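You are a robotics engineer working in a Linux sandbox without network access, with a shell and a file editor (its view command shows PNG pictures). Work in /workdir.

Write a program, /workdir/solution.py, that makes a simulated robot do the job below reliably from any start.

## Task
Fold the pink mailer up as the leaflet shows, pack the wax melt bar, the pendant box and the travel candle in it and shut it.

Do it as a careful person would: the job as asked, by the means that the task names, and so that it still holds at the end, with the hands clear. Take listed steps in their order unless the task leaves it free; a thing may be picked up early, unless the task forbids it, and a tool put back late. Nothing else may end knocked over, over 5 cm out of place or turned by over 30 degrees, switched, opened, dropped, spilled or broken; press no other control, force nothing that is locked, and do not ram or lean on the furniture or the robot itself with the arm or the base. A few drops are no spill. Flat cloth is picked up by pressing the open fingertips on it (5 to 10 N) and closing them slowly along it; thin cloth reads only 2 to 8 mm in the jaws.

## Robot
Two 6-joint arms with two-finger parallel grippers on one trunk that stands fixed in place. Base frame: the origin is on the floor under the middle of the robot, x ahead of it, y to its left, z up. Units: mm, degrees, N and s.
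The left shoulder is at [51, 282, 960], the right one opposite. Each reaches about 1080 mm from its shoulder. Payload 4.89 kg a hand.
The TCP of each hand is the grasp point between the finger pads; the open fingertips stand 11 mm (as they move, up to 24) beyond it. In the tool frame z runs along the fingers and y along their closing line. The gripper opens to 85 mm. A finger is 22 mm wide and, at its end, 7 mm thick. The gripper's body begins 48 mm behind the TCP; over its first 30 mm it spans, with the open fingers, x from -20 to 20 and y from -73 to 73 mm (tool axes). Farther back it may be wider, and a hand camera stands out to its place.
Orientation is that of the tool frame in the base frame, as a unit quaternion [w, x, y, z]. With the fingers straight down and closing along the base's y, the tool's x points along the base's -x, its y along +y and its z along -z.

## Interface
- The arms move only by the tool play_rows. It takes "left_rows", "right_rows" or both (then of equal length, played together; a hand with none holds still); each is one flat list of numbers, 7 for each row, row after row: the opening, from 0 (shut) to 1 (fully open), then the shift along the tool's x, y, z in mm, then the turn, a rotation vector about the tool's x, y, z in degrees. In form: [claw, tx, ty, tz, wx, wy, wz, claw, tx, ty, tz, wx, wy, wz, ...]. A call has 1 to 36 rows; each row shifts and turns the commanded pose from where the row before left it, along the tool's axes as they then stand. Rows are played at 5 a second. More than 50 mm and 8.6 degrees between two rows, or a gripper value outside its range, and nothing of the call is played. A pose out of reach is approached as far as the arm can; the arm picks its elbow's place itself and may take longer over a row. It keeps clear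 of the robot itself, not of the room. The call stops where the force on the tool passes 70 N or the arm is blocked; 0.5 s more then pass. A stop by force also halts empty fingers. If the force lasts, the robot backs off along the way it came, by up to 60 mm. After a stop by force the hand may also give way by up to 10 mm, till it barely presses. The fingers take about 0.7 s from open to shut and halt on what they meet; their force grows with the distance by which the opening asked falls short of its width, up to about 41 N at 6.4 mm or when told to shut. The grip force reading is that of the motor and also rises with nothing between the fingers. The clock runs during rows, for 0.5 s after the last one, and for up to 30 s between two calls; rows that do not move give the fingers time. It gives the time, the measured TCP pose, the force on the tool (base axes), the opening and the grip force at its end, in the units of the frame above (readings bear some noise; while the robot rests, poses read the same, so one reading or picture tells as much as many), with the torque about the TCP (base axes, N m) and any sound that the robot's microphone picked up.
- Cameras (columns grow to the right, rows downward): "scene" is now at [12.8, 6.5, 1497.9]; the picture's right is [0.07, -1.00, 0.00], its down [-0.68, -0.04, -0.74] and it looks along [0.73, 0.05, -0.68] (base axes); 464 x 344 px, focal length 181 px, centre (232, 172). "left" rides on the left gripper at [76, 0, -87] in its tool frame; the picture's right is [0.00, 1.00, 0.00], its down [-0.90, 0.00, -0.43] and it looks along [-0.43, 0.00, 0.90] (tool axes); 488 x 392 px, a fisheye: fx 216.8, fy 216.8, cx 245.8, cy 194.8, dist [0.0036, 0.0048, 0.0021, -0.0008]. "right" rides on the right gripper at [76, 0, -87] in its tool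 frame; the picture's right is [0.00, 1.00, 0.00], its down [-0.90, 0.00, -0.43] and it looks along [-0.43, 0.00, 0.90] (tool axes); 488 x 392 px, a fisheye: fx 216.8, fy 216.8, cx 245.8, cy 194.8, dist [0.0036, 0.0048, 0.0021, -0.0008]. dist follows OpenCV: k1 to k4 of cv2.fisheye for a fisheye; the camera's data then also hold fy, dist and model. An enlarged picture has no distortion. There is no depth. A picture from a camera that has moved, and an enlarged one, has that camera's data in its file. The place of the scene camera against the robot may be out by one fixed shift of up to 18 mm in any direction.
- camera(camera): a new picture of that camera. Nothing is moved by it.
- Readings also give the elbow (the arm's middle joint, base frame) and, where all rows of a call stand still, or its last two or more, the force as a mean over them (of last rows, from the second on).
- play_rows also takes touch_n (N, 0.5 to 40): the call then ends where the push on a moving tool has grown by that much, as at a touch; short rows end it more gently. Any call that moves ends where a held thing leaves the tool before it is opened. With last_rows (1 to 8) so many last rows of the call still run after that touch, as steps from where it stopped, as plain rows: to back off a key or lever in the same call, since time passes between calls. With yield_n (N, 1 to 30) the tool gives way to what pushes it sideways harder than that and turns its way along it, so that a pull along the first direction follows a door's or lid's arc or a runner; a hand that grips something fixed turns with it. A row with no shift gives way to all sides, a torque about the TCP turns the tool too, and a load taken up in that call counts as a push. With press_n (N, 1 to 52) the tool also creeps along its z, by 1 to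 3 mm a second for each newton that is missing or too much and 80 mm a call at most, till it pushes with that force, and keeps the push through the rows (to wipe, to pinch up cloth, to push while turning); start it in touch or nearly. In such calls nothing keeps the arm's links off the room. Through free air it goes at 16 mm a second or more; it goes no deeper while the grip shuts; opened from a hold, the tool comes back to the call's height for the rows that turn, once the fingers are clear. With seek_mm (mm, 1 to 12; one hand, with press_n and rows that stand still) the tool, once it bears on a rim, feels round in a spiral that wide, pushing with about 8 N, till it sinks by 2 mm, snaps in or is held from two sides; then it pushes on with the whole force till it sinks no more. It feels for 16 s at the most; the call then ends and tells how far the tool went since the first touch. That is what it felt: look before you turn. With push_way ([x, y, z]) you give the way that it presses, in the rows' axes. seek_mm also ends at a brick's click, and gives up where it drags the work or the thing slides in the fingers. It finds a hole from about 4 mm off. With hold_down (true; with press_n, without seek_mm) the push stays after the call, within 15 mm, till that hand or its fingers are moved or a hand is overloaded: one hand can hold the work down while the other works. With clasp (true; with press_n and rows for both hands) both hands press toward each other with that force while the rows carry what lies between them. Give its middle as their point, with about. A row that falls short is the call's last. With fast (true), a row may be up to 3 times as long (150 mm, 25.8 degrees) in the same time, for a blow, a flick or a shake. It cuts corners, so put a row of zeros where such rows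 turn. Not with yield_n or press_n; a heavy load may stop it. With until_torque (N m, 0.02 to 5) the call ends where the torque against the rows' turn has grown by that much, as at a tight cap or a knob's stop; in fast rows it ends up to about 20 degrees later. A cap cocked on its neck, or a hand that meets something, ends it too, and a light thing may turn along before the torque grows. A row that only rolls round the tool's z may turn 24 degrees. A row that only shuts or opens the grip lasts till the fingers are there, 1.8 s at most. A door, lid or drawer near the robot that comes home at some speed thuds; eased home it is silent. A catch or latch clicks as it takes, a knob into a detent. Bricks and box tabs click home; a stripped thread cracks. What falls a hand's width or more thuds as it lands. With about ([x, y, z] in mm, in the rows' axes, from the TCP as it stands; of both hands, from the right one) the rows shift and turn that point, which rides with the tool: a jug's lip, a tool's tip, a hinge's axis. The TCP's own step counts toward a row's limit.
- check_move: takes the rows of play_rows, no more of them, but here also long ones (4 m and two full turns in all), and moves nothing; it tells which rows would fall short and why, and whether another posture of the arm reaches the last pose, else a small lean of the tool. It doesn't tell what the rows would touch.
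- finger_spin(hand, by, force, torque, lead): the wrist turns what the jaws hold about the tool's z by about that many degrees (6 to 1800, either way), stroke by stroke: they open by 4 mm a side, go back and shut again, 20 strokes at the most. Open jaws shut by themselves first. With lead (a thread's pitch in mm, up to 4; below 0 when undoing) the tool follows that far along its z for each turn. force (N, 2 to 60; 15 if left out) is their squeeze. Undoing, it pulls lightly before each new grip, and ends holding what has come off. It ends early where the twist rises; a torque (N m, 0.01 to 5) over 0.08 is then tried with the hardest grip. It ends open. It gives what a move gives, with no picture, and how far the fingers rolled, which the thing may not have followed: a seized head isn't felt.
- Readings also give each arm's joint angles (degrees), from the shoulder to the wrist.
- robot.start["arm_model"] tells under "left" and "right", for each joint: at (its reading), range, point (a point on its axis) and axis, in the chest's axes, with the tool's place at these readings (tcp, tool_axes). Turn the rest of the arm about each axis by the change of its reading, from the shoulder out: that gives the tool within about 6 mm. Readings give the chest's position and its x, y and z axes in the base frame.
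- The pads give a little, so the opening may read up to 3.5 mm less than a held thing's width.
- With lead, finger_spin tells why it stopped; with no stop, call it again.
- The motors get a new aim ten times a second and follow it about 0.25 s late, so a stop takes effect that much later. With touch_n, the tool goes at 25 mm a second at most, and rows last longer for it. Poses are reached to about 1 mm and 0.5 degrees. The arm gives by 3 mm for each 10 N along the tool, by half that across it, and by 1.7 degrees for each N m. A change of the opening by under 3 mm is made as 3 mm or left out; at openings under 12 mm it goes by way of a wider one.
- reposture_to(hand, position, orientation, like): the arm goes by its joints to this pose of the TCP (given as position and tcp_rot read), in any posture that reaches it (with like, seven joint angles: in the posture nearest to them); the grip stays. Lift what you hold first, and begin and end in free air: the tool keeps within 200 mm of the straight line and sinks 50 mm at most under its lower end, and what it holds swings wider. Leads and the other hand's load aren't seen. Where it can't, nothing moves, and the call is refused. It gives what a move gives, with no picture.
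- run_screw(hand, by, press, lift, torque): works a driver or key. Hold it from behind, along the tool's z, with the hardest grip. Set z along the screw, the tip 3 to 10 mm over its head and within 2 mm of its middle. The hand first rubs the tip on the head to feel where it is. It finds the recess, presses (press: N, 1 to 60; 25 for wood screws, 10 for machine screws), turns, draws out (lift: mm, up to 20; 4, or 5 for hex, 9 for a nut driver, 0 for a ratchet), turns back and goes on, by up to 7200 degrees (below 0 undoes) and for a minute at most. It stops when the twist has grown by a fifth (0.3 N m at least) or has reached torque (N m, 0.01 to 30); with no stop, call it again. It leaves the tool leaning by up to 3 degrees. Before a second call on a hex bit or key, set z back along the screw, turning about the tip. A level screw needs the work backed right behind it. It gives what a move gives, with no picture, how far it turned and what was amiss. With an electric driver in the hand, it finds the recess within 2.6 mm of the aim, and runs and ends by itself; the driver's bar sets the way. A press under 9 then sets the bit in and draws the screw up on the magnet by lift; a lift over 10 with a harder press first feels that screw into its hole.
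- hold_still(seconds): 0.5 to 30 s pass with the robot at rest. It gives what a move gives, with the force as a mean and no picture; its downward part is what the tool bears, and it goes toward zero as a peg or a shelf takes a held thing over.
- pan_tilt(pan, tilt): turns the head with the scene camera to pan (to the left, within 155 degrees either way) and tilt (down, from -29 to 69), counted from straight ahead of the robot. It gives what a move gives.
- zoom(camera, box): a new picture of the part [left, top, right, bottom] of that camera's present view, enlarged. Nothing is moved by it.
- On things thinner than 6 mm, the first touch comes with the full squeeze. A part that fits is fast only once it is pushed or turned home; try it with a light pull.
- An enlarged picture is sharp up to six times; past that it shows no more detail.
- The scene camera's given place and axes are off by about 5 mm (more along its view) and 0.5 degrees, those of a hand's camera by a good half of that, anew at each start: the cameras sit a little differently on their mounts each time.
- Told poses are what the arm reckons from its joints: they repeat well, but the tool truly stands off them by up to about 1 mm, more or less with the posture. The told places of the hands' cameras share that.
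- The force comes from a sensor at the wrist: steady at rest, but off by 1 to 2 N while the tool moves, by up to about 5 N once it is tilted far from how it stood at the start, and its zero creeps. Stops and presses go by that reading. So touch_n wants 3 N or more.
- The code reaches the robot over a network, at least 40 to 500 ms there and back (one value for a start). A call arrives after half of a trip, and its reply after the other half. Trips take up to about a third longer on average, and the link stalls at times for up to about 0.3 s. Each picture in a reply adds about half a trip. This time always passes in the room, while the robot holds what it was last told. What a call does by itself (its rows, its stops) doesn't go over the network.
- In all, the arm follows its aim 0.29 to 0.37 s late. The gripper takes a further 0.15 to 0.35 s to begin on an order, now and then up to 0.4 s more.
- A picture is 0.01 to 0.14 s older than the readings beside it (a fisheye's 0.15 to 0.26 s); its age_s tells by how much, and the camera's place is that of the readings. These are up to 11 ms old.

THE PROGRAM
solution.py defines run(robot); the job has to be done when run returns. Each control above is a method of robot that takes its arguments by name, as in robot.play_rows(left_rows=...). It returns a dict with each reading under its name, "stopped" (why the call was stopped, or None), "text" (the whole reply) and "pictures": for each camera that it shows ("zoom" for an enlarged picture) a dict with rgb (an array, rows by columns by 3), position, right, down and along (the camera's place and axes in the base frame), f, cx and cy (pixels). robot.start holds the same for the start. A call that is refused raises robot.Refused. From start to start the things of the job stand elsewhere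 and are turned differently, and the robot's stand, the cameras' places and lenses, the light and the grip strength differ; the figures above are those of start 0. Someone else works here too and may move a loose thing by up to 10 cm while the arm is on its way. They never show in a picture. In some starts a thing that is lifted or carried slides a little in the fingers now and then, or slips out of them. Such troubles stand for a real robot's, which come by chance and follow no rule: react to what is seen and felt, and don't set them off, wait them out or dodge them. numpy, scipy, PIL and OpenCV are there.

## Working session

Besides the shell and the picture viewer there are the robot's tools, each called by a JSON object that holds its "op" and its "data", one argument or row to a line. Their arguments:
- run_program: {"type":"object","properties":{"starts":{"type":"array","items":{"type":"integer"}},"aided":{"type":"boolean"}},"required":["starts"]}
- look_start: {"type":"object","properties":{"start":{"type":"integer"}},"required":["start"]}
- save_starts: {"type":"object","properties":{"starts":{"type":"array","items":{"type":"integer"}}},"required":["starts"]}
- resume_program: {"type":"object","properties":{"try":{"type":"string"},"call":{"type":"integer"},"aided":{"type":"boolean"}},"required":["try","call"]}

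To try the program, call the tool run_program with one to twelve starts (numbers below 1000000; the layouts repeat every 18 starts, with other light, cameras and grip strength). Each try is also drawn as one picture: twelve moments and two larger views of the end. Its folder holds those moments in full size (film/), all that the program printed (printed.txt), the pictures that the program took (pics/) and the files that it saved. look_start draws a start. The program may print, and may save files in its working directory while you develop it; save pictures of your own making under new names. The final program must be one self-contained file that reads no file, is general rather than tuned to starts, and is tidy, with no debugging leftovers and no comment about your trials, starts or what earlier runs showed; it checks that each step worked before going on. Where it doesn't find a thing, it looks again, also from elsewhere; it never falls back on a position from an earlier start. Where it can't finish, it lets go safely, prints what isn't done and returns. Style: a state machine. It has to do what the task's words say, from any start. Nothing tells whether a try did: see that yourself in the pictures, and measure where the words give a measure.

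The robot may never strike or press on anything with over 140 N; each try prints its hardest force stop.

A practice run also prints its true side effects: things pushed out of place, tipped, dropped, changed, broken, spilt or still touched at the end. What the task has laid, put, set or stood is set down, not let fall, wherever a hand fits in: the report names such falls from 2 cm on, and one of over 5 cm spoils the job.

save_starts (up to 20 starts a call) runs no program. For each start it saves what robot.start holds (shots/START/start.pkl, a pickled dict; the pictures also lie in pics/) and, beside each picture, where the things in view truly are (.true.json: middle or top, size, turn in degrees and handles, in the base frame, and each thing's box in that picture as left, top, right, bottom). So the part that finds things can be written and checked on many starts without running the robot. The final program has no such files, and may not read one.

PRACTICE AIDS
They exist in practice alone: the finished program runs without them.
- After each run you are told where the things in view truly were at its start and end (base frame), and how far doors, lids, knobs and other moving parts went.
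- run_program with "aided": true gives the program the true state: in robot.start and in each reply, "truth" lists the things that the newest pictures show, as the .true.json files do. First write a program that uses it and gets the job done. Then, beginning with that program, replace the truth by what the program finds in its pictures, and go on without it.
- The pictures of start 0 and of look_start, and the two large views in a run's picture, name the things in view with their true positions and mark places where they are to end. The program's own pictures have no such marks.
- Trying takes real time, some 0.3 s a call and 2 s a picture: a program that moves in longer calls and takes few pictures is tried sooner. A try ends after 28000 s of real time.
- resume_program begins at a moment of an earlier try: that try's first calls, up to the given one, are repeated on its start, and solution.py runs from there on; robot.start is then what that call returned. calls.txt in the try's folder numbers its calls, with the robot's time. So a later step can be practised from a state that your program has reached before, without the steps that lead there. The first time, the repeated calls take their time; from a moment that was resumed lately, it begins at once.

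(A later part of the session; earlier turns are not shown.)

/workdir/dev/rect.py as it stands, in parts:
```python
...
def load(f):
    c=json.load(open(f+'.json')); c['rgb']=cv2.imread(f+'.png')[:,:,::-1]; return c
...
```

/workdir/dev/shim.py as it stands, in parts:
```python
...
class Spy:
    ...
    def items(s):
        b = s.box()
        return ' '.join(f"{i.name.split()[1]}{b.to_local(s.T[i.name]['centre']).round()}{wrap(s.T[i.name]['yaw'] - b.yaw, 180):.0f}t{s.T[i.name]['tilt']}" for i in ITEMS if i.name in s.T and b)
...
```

```bash
cd /workdir && grep -n -i "truth\|open(\|\.save\|imwrite\|pickle\|debug\|todo\|trial\|start [0-9]\|run [0-9]\|OPT\b" solution.py; grep -n "^import\|^from" solution.py; python3 -m pyflakes solution.py 2>&1 | head; sed -n 1,40p solution.py; tail -75 solution.py
```

```text
9:import re
10:from collections import Counter, namedtuple
11:from contextlib import suppress
13:import cv2
14:import numpy as np
15:from scipy.spatial.transform import Rotation
python3.13: No module named pyflakes
"""Fold a roll-end mailer, pack a wax melt bar, a pendant box and a travel candle in it, shut it.

The blank is drawn to the table's edge, where the fingers get under its walls. One hand holds it
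while the other folds. Card springs back, so each crease is bent past its angle and held a while.

Lengths are in mm, angles in degrees, forces in N. The mailer's frame lies on the table under the
middle of its floor: u runs from the front wall to the back wall, v to the left, z up.
"""
import re
from collections import Counter, namedtuple
from contextlib import suppress

import cv2
import numpy as np
from scipy.spatial.transform import Rotation

LEFT, RIGHT = 1, -1
NAMES = {LEFT: "left", RIGHT: "right"}
X, Y, Z = np.eye(3)


# ---------------------------------------------------------------------------------------------
# Frames and poses
# ---------------------------------------------------------------------------------------------

def turn(axis, degrees):
    return Rotation.from_rotvec(np.asarray(axis, float) * np.radians(degrees)).as_matrix()


def turn_between(first, second):
    """The rotation vector, in the first axes, that leads to the second."""
    return np.degrees(Rotation.from_matrix(first.T @ second).as_rotvec())


def wrap(degrees, period=360):
    return (degrees + period / 2) % period - period / 2


def steps(first, last, step):
    return np.linspace(first, last, int(np.ceil(abs(last - first) / step)) + 1)
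    return [state(ROLL[side], Job.roll_side_wall, side),
            state(f"lock the {NAMES[side]} side wall", Job.lock_side_wall, side)]


def item_states(item):
    states = [state(f"take the {item.name}", Job.take, item),
              state(f"lay the {item.name} in", Job.lay_in, item)]
    return states + [state(f"push the {item.name} aside", Job.push_aside, item)] * bool(item.end)


State = namedtuple("State", "name action arguments")
STATES = [
    state(FIND, Job.find_blank),
    state("find the table's edge", Job.find_edge),
    state("draw the blank near", Job.draw_blank, 20),
    state("calibrate the cameras", Job.calibrate),
    state("draw the blank to the table's edge", Job.draw_blank, 4),
    state("fold the back wall", Job.fold_back_wall),
    state("fold the front wall", Job.fold_front_wall),
    state("fold the left back ear", Job.fold_back_ear, LEFT),
    state("fold the left front ear", Job.fold_front_ear, LEFT),
    state("pass the front wall to the left hand", Job.take_over, LEFT),
    state("fold the right back ear", Job.fold_back_ear, RIGHT),
    state("fold the right front ear", Job.fold_front_ear, RIGHT),
    *side_wall_states(RIGHT),
    state("pass the front wall to the right hand", Job.take_over, RIGHT),
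    *side_wall_states(LEFT),
    state("set the box on the table", Job.set_on_table),
    *(each for item in ITEMS for each in item_states(item)),
    state("fold the right wing", Job.fold_wing, RIGHT),
    state("pass the rim to the right hand", Job.change_rim_hand),
    state("fold the left wing", Job.fold_wing, LEFT),
    state("fold the tuck flap", Job.fold_tuck),
    state(SHUT_LID, Job.shut_lid),
    state("clear the hands", Job.clear_hands),
]
TRIES = 8


def work(job, state, blocked):
    """Do a step. One stop by force in it counts as a failed try; a second one ends the job."""
    try:
        return state.action(job, *state.arguments)
    except Blocked as trouble:
        if state.name in blocked or trouble.side == job.pinching:
            raise
        print(f"Was stopped while trying to {state.name}: {trouble}")
        blocked.add(state.name)
        job.back_away(trouble.side)
        return False


def run(robot):
    job = Job(robot)
    names = [state.name for state in STATES]
    failures, blocked = Counter(), set()
    index = 0
    while index < len(STATES) and max(failures.values(), default=0) < TRIES:
        name = names[index]
        try:
            outcome = work(job, STATES[index], blocked)
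        except (Blocked, robot.Refused) as trouble:
            print(f"Could not {name}: {trouble}")
            break
        if outcome and not isinstance(outcome, str):
            index += 1
        else:
            failures[name] += 1
            print(f"Did not manage to {name} (try {failures[name]}).")
            index = names.index(outcome or name)
    if index < len(STATES):
        job.let_go()
        print("Not done: " + "; ".join(names[index:]) + ".")
    else:
        print("The mailer is folded, packed and shut.")
```

```bash
cd /workdir && sed -n 1105,1270p solution.py
```

```text
        return True

    # -- packing --

    def hold_rim(self, side):
        """The rim is narrow, so the hand first feels for the wall."""
        arm, touch, hold = self.arms[side], wall_touch(side), rim_hold(side)
        arm.move(self.box, parked(side), touch.shifted(0, side * 30, 70), touch.shifted(v=side * 12))
        if arm.move(self.box, touch.shifted(v=-side * 10), pace=1, touch_n=4):
            self.box = self.box.shifted(v=self.box.pose_to_local(arm.measured()).point[1] - touch.point[1])
        clear = touch.shifted(v=side * 5)
        arm.move(self.box, clear, clear.shifted(z=30), hold.shifted(z=12), pace=12)
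        arm.move(self.box, hold.shifted(z=3), pace=4)
        arm.hold_down(20)
        return abs(arm.tips(self.box)[2] - RIM) < 8

    def release_rim(self, side):
        arm, pose = self.arms[side], rim_hold(side)
        arm.move(self.box, pose.shifted(z=12), pace=4)
        arm.move(self.box, pose.shifted(-10, side * 50, 70), parked(side))

    def set_on_table(self):
        """The right hand slides the box fully onto the table, where the left holds it by its rim."""
        self.slide_box(self.goal.shifted(28, PACKING_Y - self.goal.origin[1]))
        self.inspect(LEFT)
        if not self.hold_rim(LEFT):
            self.release_rim(LEFT)
            return False
        self.unpinch(RIGHT)
        self.pinching = None
        return True

    def find_item(self, item):
        table = self.box.shifted(100, -370, TRAY_FLOOR)
        for u, v in ((130, -340), (90, -250), (60, -470), (200, -350), (-20, -300)):
            view = self.right.look(self.box, tips_at(u, v, 230, DOWN, 1))
            place = spot(view, item, (table, 280, 280))
            if place:
                return place
        return None

    def plan_grasp(self, item, place):
        """A frame at the thing, turned so that the camera is on the robot's side; the hand's pose."""
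        askew = 0 if item.length == item.width else wrap(place.yaw - bearing(place), 180)
        frame = Frame(place.origin, bearing(place) + askew)
        return frame, self.open_around(item, frame)

    def open_around(self, item, frame, aside=0.0):
        """The open hand with a fingertip at the height of the thing's foot.

        It leans no more than the arm needs to reach there, and also so far aside from there."""
        askew = frame.yaw - bearing(frame)
        further = 3 * turn(Z, -askew) @ X
        opening = (item.width + 2 * CLEARANCE) / JAWS
        for lean in steps(0, 30, 1.5):
            around = touching(np.zeros(3), Z, tool_axes(lean, 180 - askew), opening)
            furthest = around.shifted(*further)
            if self.right.reaches(frame, furthest.backed(HOVER), furthest, furthest.shifted(v=aside)):
                break
        self.lean = lean * np.cos(np.radians(askew))
        return around

    def spot_nearby(self, item, frame, around):
        return spot(self.right.look(frame, around.backed(HOVER)), item, (frame, 130, 130))

    def take(self, item):
        right = self.right
        place = self.find_item(item)
        for _ in range(3):
            if place is None:
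                return False
            frame, around = self.plan_grasp(item, place)
            place = self.spot_nearby(item, frame, around)
            if place and np.linalg.norm(place.origin - frame.origin) < 15:
                break
        else:
            return False
        frame, around = self.plan_grasp(item, place)
        rise = around.axes[2, 1] * (item.width + PAD)
        if abs(rise) > item.height - 3:  # so far off that the upper finger would pass over it
            self.slide_by_top(item, frame, around, -12 * np.sign(rise))
            return False
        right.move(frame, around.backed(35), pace=20)
        if not right.move(frame, around.backed(5), pace=4, touch_n=6):
            right.lower(13, 3.5, pace=1.2)
        # The fingers stop on the tray, on the table beside it, on its rim, or on a thing.
        stop = frame.pose_to_local(right.measured()).point[2] - around.point[2]
        if stop > 8.5:
            self.make_room(item, frame, around)
            return False
        grasp = gripping(item, 0, 0, max(min(stop, 0), stop + 0.8 - item.held_at), around.axes)
        right.move(frame, grasp.opened(around.opening))
        right.grip(grasp.opening)
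        right.stay(2)
        right.carrying = right.holds(item.width)
        if right.carrying:
            right.move(BASE, right.aim.backed(34), pace=10)
        if not right.carrying:
            right.grip(around.opening)
            right.move(frame, around.backed(HOVER))
        return right.carrying

    def make_room(self, item, frame, around):
        """If the thing lies where it was aimed at, it is moved away from what stopped a finger."""
        right = self.right
        unloaded = right.reading("torque")
        right.stay(6, press_n=6)
        away = -np.sign((right.reading("torque") - unloaded) @ frame.axes[:, 0])
        place = self.spot_nearby(item, frame, around)
        if place and np.linalg.norm(place.origin - frame.origin) < 6:
            frame = Frame(place.origin, frame.yaw)
            around = self.open_around(item, frame, away * (CLEARANCE + SHOVE))
            if not self.push_from_gap(item, frame, around, away):
                self.slide_by_top(item, frame, around, away * SHOVE)

    def push_from_gap(self, item, frame, around, away):
        """A fingertip feels for the gap beside the thing and pushes from there."""
        right = self.right
        for clearance in (2, 0.5, 3.5, -1, 5):
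            beside = item.height * Z - away * (item.width / 2 + clearance + PAD / 2) * Y
            level_with_top = touching(beside, Z, around.axes, around.opening, -away)
            right.move(frame, level_with_top.shifted(z=12), pace=20)
            if not right.move(frame, level_with_top.shifted(z=-5), pace=1.5, touch_n=3):
                right.move(frame, level_with_top.shifted(0, away * (clearance + SHOVE), -5), pace=3)
                right.move(frame, right.here(frame).shifted(0, -away * 2, 20), around.backed(HOVER), pace=20)
                return True
            right.move(frame, right.here(frame).shifted(z=8), pace=4)
        return False

    def slide_by_top(self, item, frame, around, shift):
        """The press is light, or the tray would slide along."""
        right, on_top = self.right, touching(item.height * Z, Z, around.axes)
        right.move(frame, on_top.backed(50), on_top.backed(8), pace=20)
        right.lower(16, 3)
        right.stay(3, press_n=2)
        right.move(frame, right.here(frame).shifted(v=shift), pace=3, press_n=2)
        right.move(frame, on_top.shifted(v=shift).backed(HOVER), pace=20)

    def offset_in_hand(self, item, pose):
        """How far the thing sits off the middle of the grip along the fingers' width."""
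        foot = self.box.shifted(*pose.backed(-tip_reach(pose.opening)).point).shifted(z=-item.held_at)
        place = spot(self.right.look(self.box, pose), item, (foot, 30, 5), least_share=0.15)
        return foot.to_local(place.origin)[0] if place else 0.0

    def lay_in(self, item):
        """The knuckles fit between the side walls only near the middle, so things are set down there."""
        right, box = self.right, self.box
        axes = tool_axes(self.lean)
        start = right.here(box)
        beside = gripping(item, 0, -230, 36, axes)
        right.move(box, start.shifted(v=min(0, -250 - start.point[1])), beside, pace=30)
        if right.carrying:
            u = 2.5 - self.offset_in_hand(item, beside)
            v = item.end * 16 if item.end else (self.inner_edge(BAR) + self.inner_edge(PENDANT)) / 2
            entry, rest = gripping(item, u, ENTRY, CARD, axes), gripping(item, u, v, CARD, axes)
            right.carrying = right.holds(item.width)
        if right.carrying:
            right.move(box, beside.shifted(v=30, z=52), entry.shifted(z=85), pace=25)
        if right.carrying:
            way_down = entry.shifted(z=30), rest.shifted(z=24), rest.shifted(z=16)
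            if not right.move(box, *way_down, pace=5, touch_n=6):
                right.lower(22, 3.5)
            if right.carrying and right.here(box).point[2] > rest.point[2] + 35:
                right.move(box, entry.shifted(z=85), beside.shifted(v=30, z=52), pace=15)
                return False
            right.carrying = False
```

```bash
cd /workdir && for r in 090_start6152 089_start6000 089_start6019 089_start6038; do echo "== $r"; ls runs/$r/pics | grep png | tr '\n' ' '; echo; done; cat runs/090_start6152/pics/$(ls runs/090_start6152/pics | grep json | tail -1)
```

```text
== 090_start6152
000_left.png 000_right.png 000_scene.png 002_left.png 005_left.png 007_left.png 017_left.png 019_left.png 022_left.png 024_left.png 028_right.png 031_right.png 033_right.png 037_left.png 065_left.png 079_left.png 091_left.png 102_left.png 121_right.png 132_right.png 145_right.png 157_right.png 171_left.png 182_left.png 186_left.png 197_right.png 205_right.png 221_right.png 230_right.png 239_right.png 241_right.png 244_right.png 250_right.png 252_right.png 260_right.png 275_right.png 284_right.png 293_right.png 295_right.png 298_right.png 309_right.png 318_right.png 328_right.png 346_left.png 366_left.png 373_left.png 
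== 089_start6000
000_left.png 000_right.png 000_scene.png 002_left.png 005_left.png 007_left.png 017_left.png 020_left.png 022_left.png 025_left.png 029_right.png 031_right.png 034_right.png 038_left.png 047_left.png 076_left.png 089_left.png 100_left.png 111_left.png 129_right.png 140_right.png 153_right.png 165_right.png 179_left.png 192_left.png 195_left.png 206_right.png 210_right.png 216_right.png 218_right.png 221_right.png 233_right.png 242_right.png 250_right.png 252_right.png 256_right.png 267_right.png 276_right.png 284_right.png 287_right.png 290_right.png 301_right.png 310_right.png 320_right.png 338_left.png 357_left.png 364_left.png 365_left.png 
== 089_start6019
000_left.png 000_right.png 000_scene.png 002_left.png 003_left.png 006_left.png 007_left.png 008_left.png 010_left.png 011_left.png 012_left.png 013_left.png 014_left.png 015_left.png 024_left.png 027_left.png 029_left.png 030_left.png 031_left.png 032_left.png 033_left.png 034_left.png 037_left.png 038_left.png 042_right.png 044_right.png 047_right.png 051_left.png 060_left.png 061_left.png 070_left.png 098_left.png 111_left.png 122_left.png 133_left.png 134_left.png 152_right.png 163_right.png 176_right.png 188_right.png 202_left.png 213_left.png 217_left.png 218_left.png 219_left.png 220_left.png 221_left.png 222_left.png 233_right.png 236_right.png 247_right.png 256_right.png 265_right.png 267_right.png 270_right.png 276_right.png 278_right.png 281_right.png 293_right.png 302_right.png 310_right.png 319_right.png 321_right.png 324_right.png 335_right.png 344_right.png 354_right.png 372_left.png 391_left.png 392_left.png 393_left.png 394_left.png 395_left.png 396_left.png 403_left.png 404_left.png 405_left.png 406_left.png 407_left.png 408_left.png 
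== 089_start6038
000_left.png 000_right.png 000_scene.png 002_left.png 005_left.png 007_left.png 016_left.png 019_left.png 021_left.png 024_left.png 028_right.png 030_right.png 033_right.png 037_left.png 065_left.png 078_left.png 091_left.png 102_left.png 120_right.png 131_right.png 144_right.png 156_right.png 170_left.png 182_left.png 185_left.png 196_right.png 206_right.png 223_right.png 232_right.png 241_right.png 243_right.png 249_right.png 264_right.png 271_right.png 286_right.png 295_right.png 304_right.png 306_right.png 310_right.png 322_right.png 330_right.png 340_right.png 358_left.png 377_left.png 384_left.png 
{"position": [695.4, 495.0, 814.3], "right": [1.0, 0.0023, 0.0006], "down": [-0.001, 0.1827, 0.9832], "along": [0.0022, -0.9832, 0.1827], "f": 216.8, "cx": 245.8, "cy": 194.8, "fy": 216.8, "dist": [0.0036, 0.0048, 0.0021, -0.0008], "model": "fisheye", "age_s": 0.232}
```

```bash
cd /workdir && python3 - <<'EOF'
from PIL import Image, ImageDraw
import json
sets={'090_start6152':[239,241,244,250,252,260],'089_start6000':[206,210,216,218,221],'089_start6019':[265,267,270,276,278,281],'089_start6038':[241,243,249,264,271,286]}
W,H=260,209
out=Image.new('RGB',(6*W,4*H))
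for j,(r,ns) in enumerate(sets.items()):
    for i,n in enumerate(ns):
        p=f'runs/{r}/pics/{n:03d}_right'
        out.paste(Image.open(p+'.png').crop((94,40,394,281)).resize((W,H)),(i*W,j*H))
        ImageDraw.Draw(out).text((i*W+3,j*H+3),f'{r[4:]} {n}',fill=(255,255,0))
        print(r,n,json.load(open(p+'.json'))['position'])
out.save('view/b.png')
EOF
sed -n 205,245p runs/090_start6152/calls.txt | cut -c1-120 | tr '\n' ';'
```

```text
090_start6152 239 [706.4, 139.5, 1081.0]
090_start6152 241 [750.9, -171.4, 1067.6]
090_start6152 244 [871.7, -161.5, 936.4]
090_start6152 250 [871.8, -162.7, 936.5]
090_start6152 252 [752.3, -170.7, 1068.7]
090_start6152 260 [872.7, -108.3, 932.8]
089_start6000 206 [749.6, -171.4, 1068.2]
089_start6000 210 [859.3, -214.5, 936.9]
089_start6000 216 [861.4, -214.0, 936.5]
089_start6000 218 [752.1, -171.5, 1066.7]
089_start6000 221 [876.3, -238.9, 938.4]
089_start6019 265 [705.3, 138.3, 1080.3]
089_start6019 267 [753.0, -171.5, 1067.8]
089_start6019 270 [773.7, -256.3, 936.9]
089_start6019 276 [775.3, -253.1, 935.4]
089_start6019 278 [754.6, -169.9, 1067.0]
089_start6019 281 [844.9, -245.5, 937.2]
089_start6038 241 [705.2, 139.4, 1081.1]
089_start6038 243 [751.5, -171.3, 1067.6]
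089_start6038 249 [841.0, -84.1, 931.3]
089_start6038 264 [751.4, -172.9, 1066.6]
089_start6038 271 [811.7, 0.6, 929.8]
089_start6038 286 [610.5, -63.0, 877.7]
205 512.1 s check_move;206 513.5 s play_rows;207 515.7 s play_rows;208 517.7 s play_rows;209 519.3 s play_rows;210 519.4 s camera;211 521.8 s play_rows;212 521.9 s camera;213 522.4 s check_move;214 522.6 s check_move;215 522.7 s check_move;216 522.8 s check_move;217 523.0 s check_move;218 525.1 s play_rows;219 525.2 s camera;220 525.7 s check_move;221 525.8 s check_move;222 525.9 s check_move;223 526.0 s check_move;224 526.2 s check_move;225 527.6 s play_rows;226 529.9 s play_rows;227 532.3 s play_rows;228 533.3 s play_rows;229 536.2 s play_rows;230 537.3 s play_rows;231 538.8 s play_rows;232 541.8 s play_rows;233 543.1 s play_rows;234 543.2 s camera;235 546.4 s play_rows;236 551.6 s play_rows;237 554.8 s play_rows;238 556.2 s play_rows;239 558.1 s play_rows;240 560.1 s play_rows;241 563.6 s play_rows;242 563.7 s camera;243 568.8 s play_rows;244 570.5 s play_rows;245 574.0 s play_rows;
```

View /workdir/view/b.png

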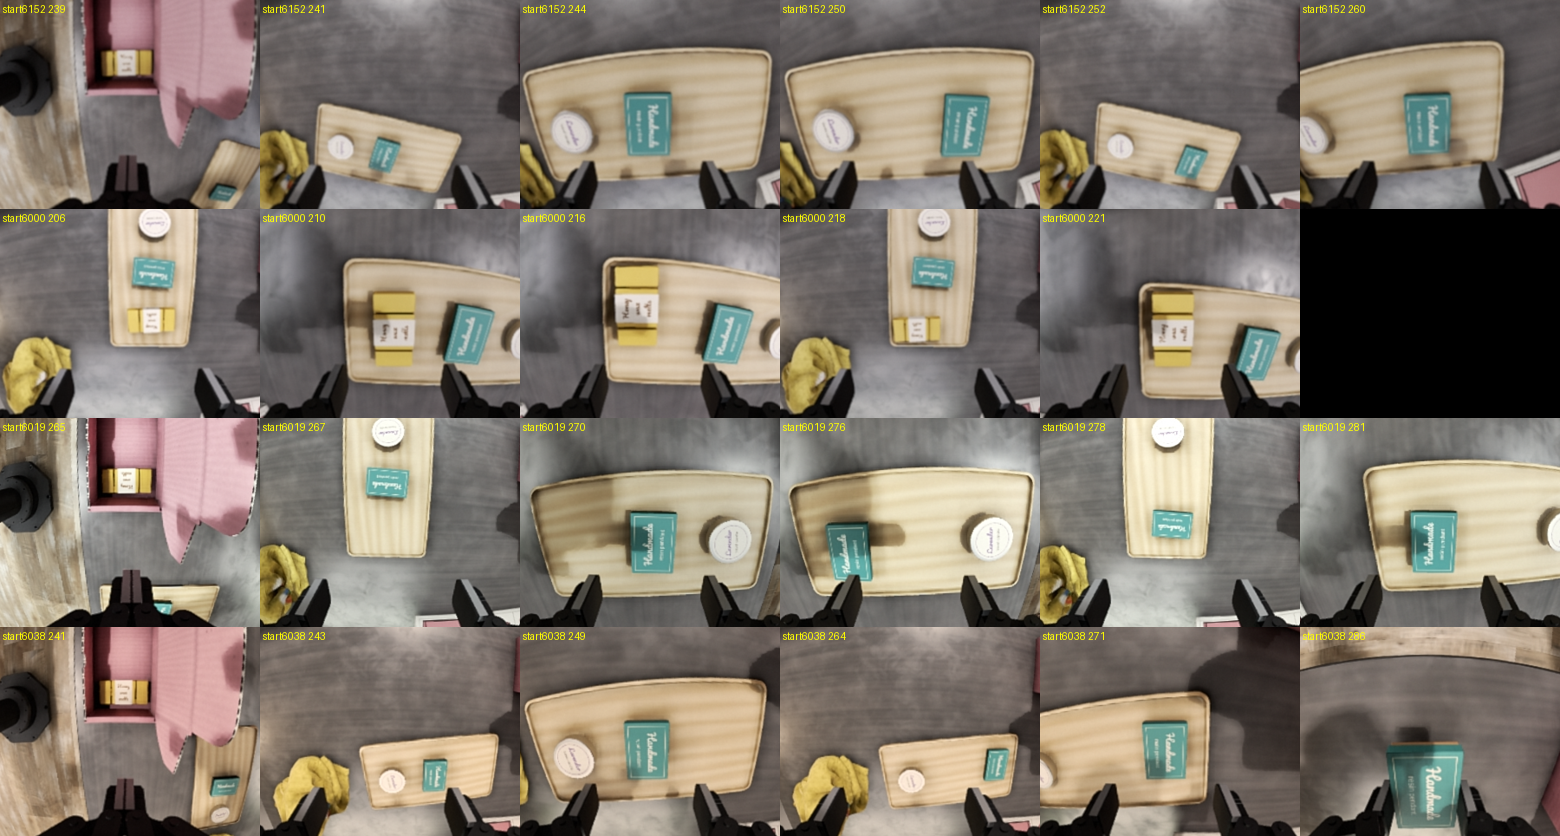

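```bash
cd /workdir && for r in runs/089_* runs/090_*; do cmp -s solution.py $r/solution.py && echo -n "same " || echo -n "DIFF($r) "; done; echo; python3 -m py_compile solution.py && echo compiles
```

```text
same same same same same same same same same same same same same same same same same same 
compiles
```

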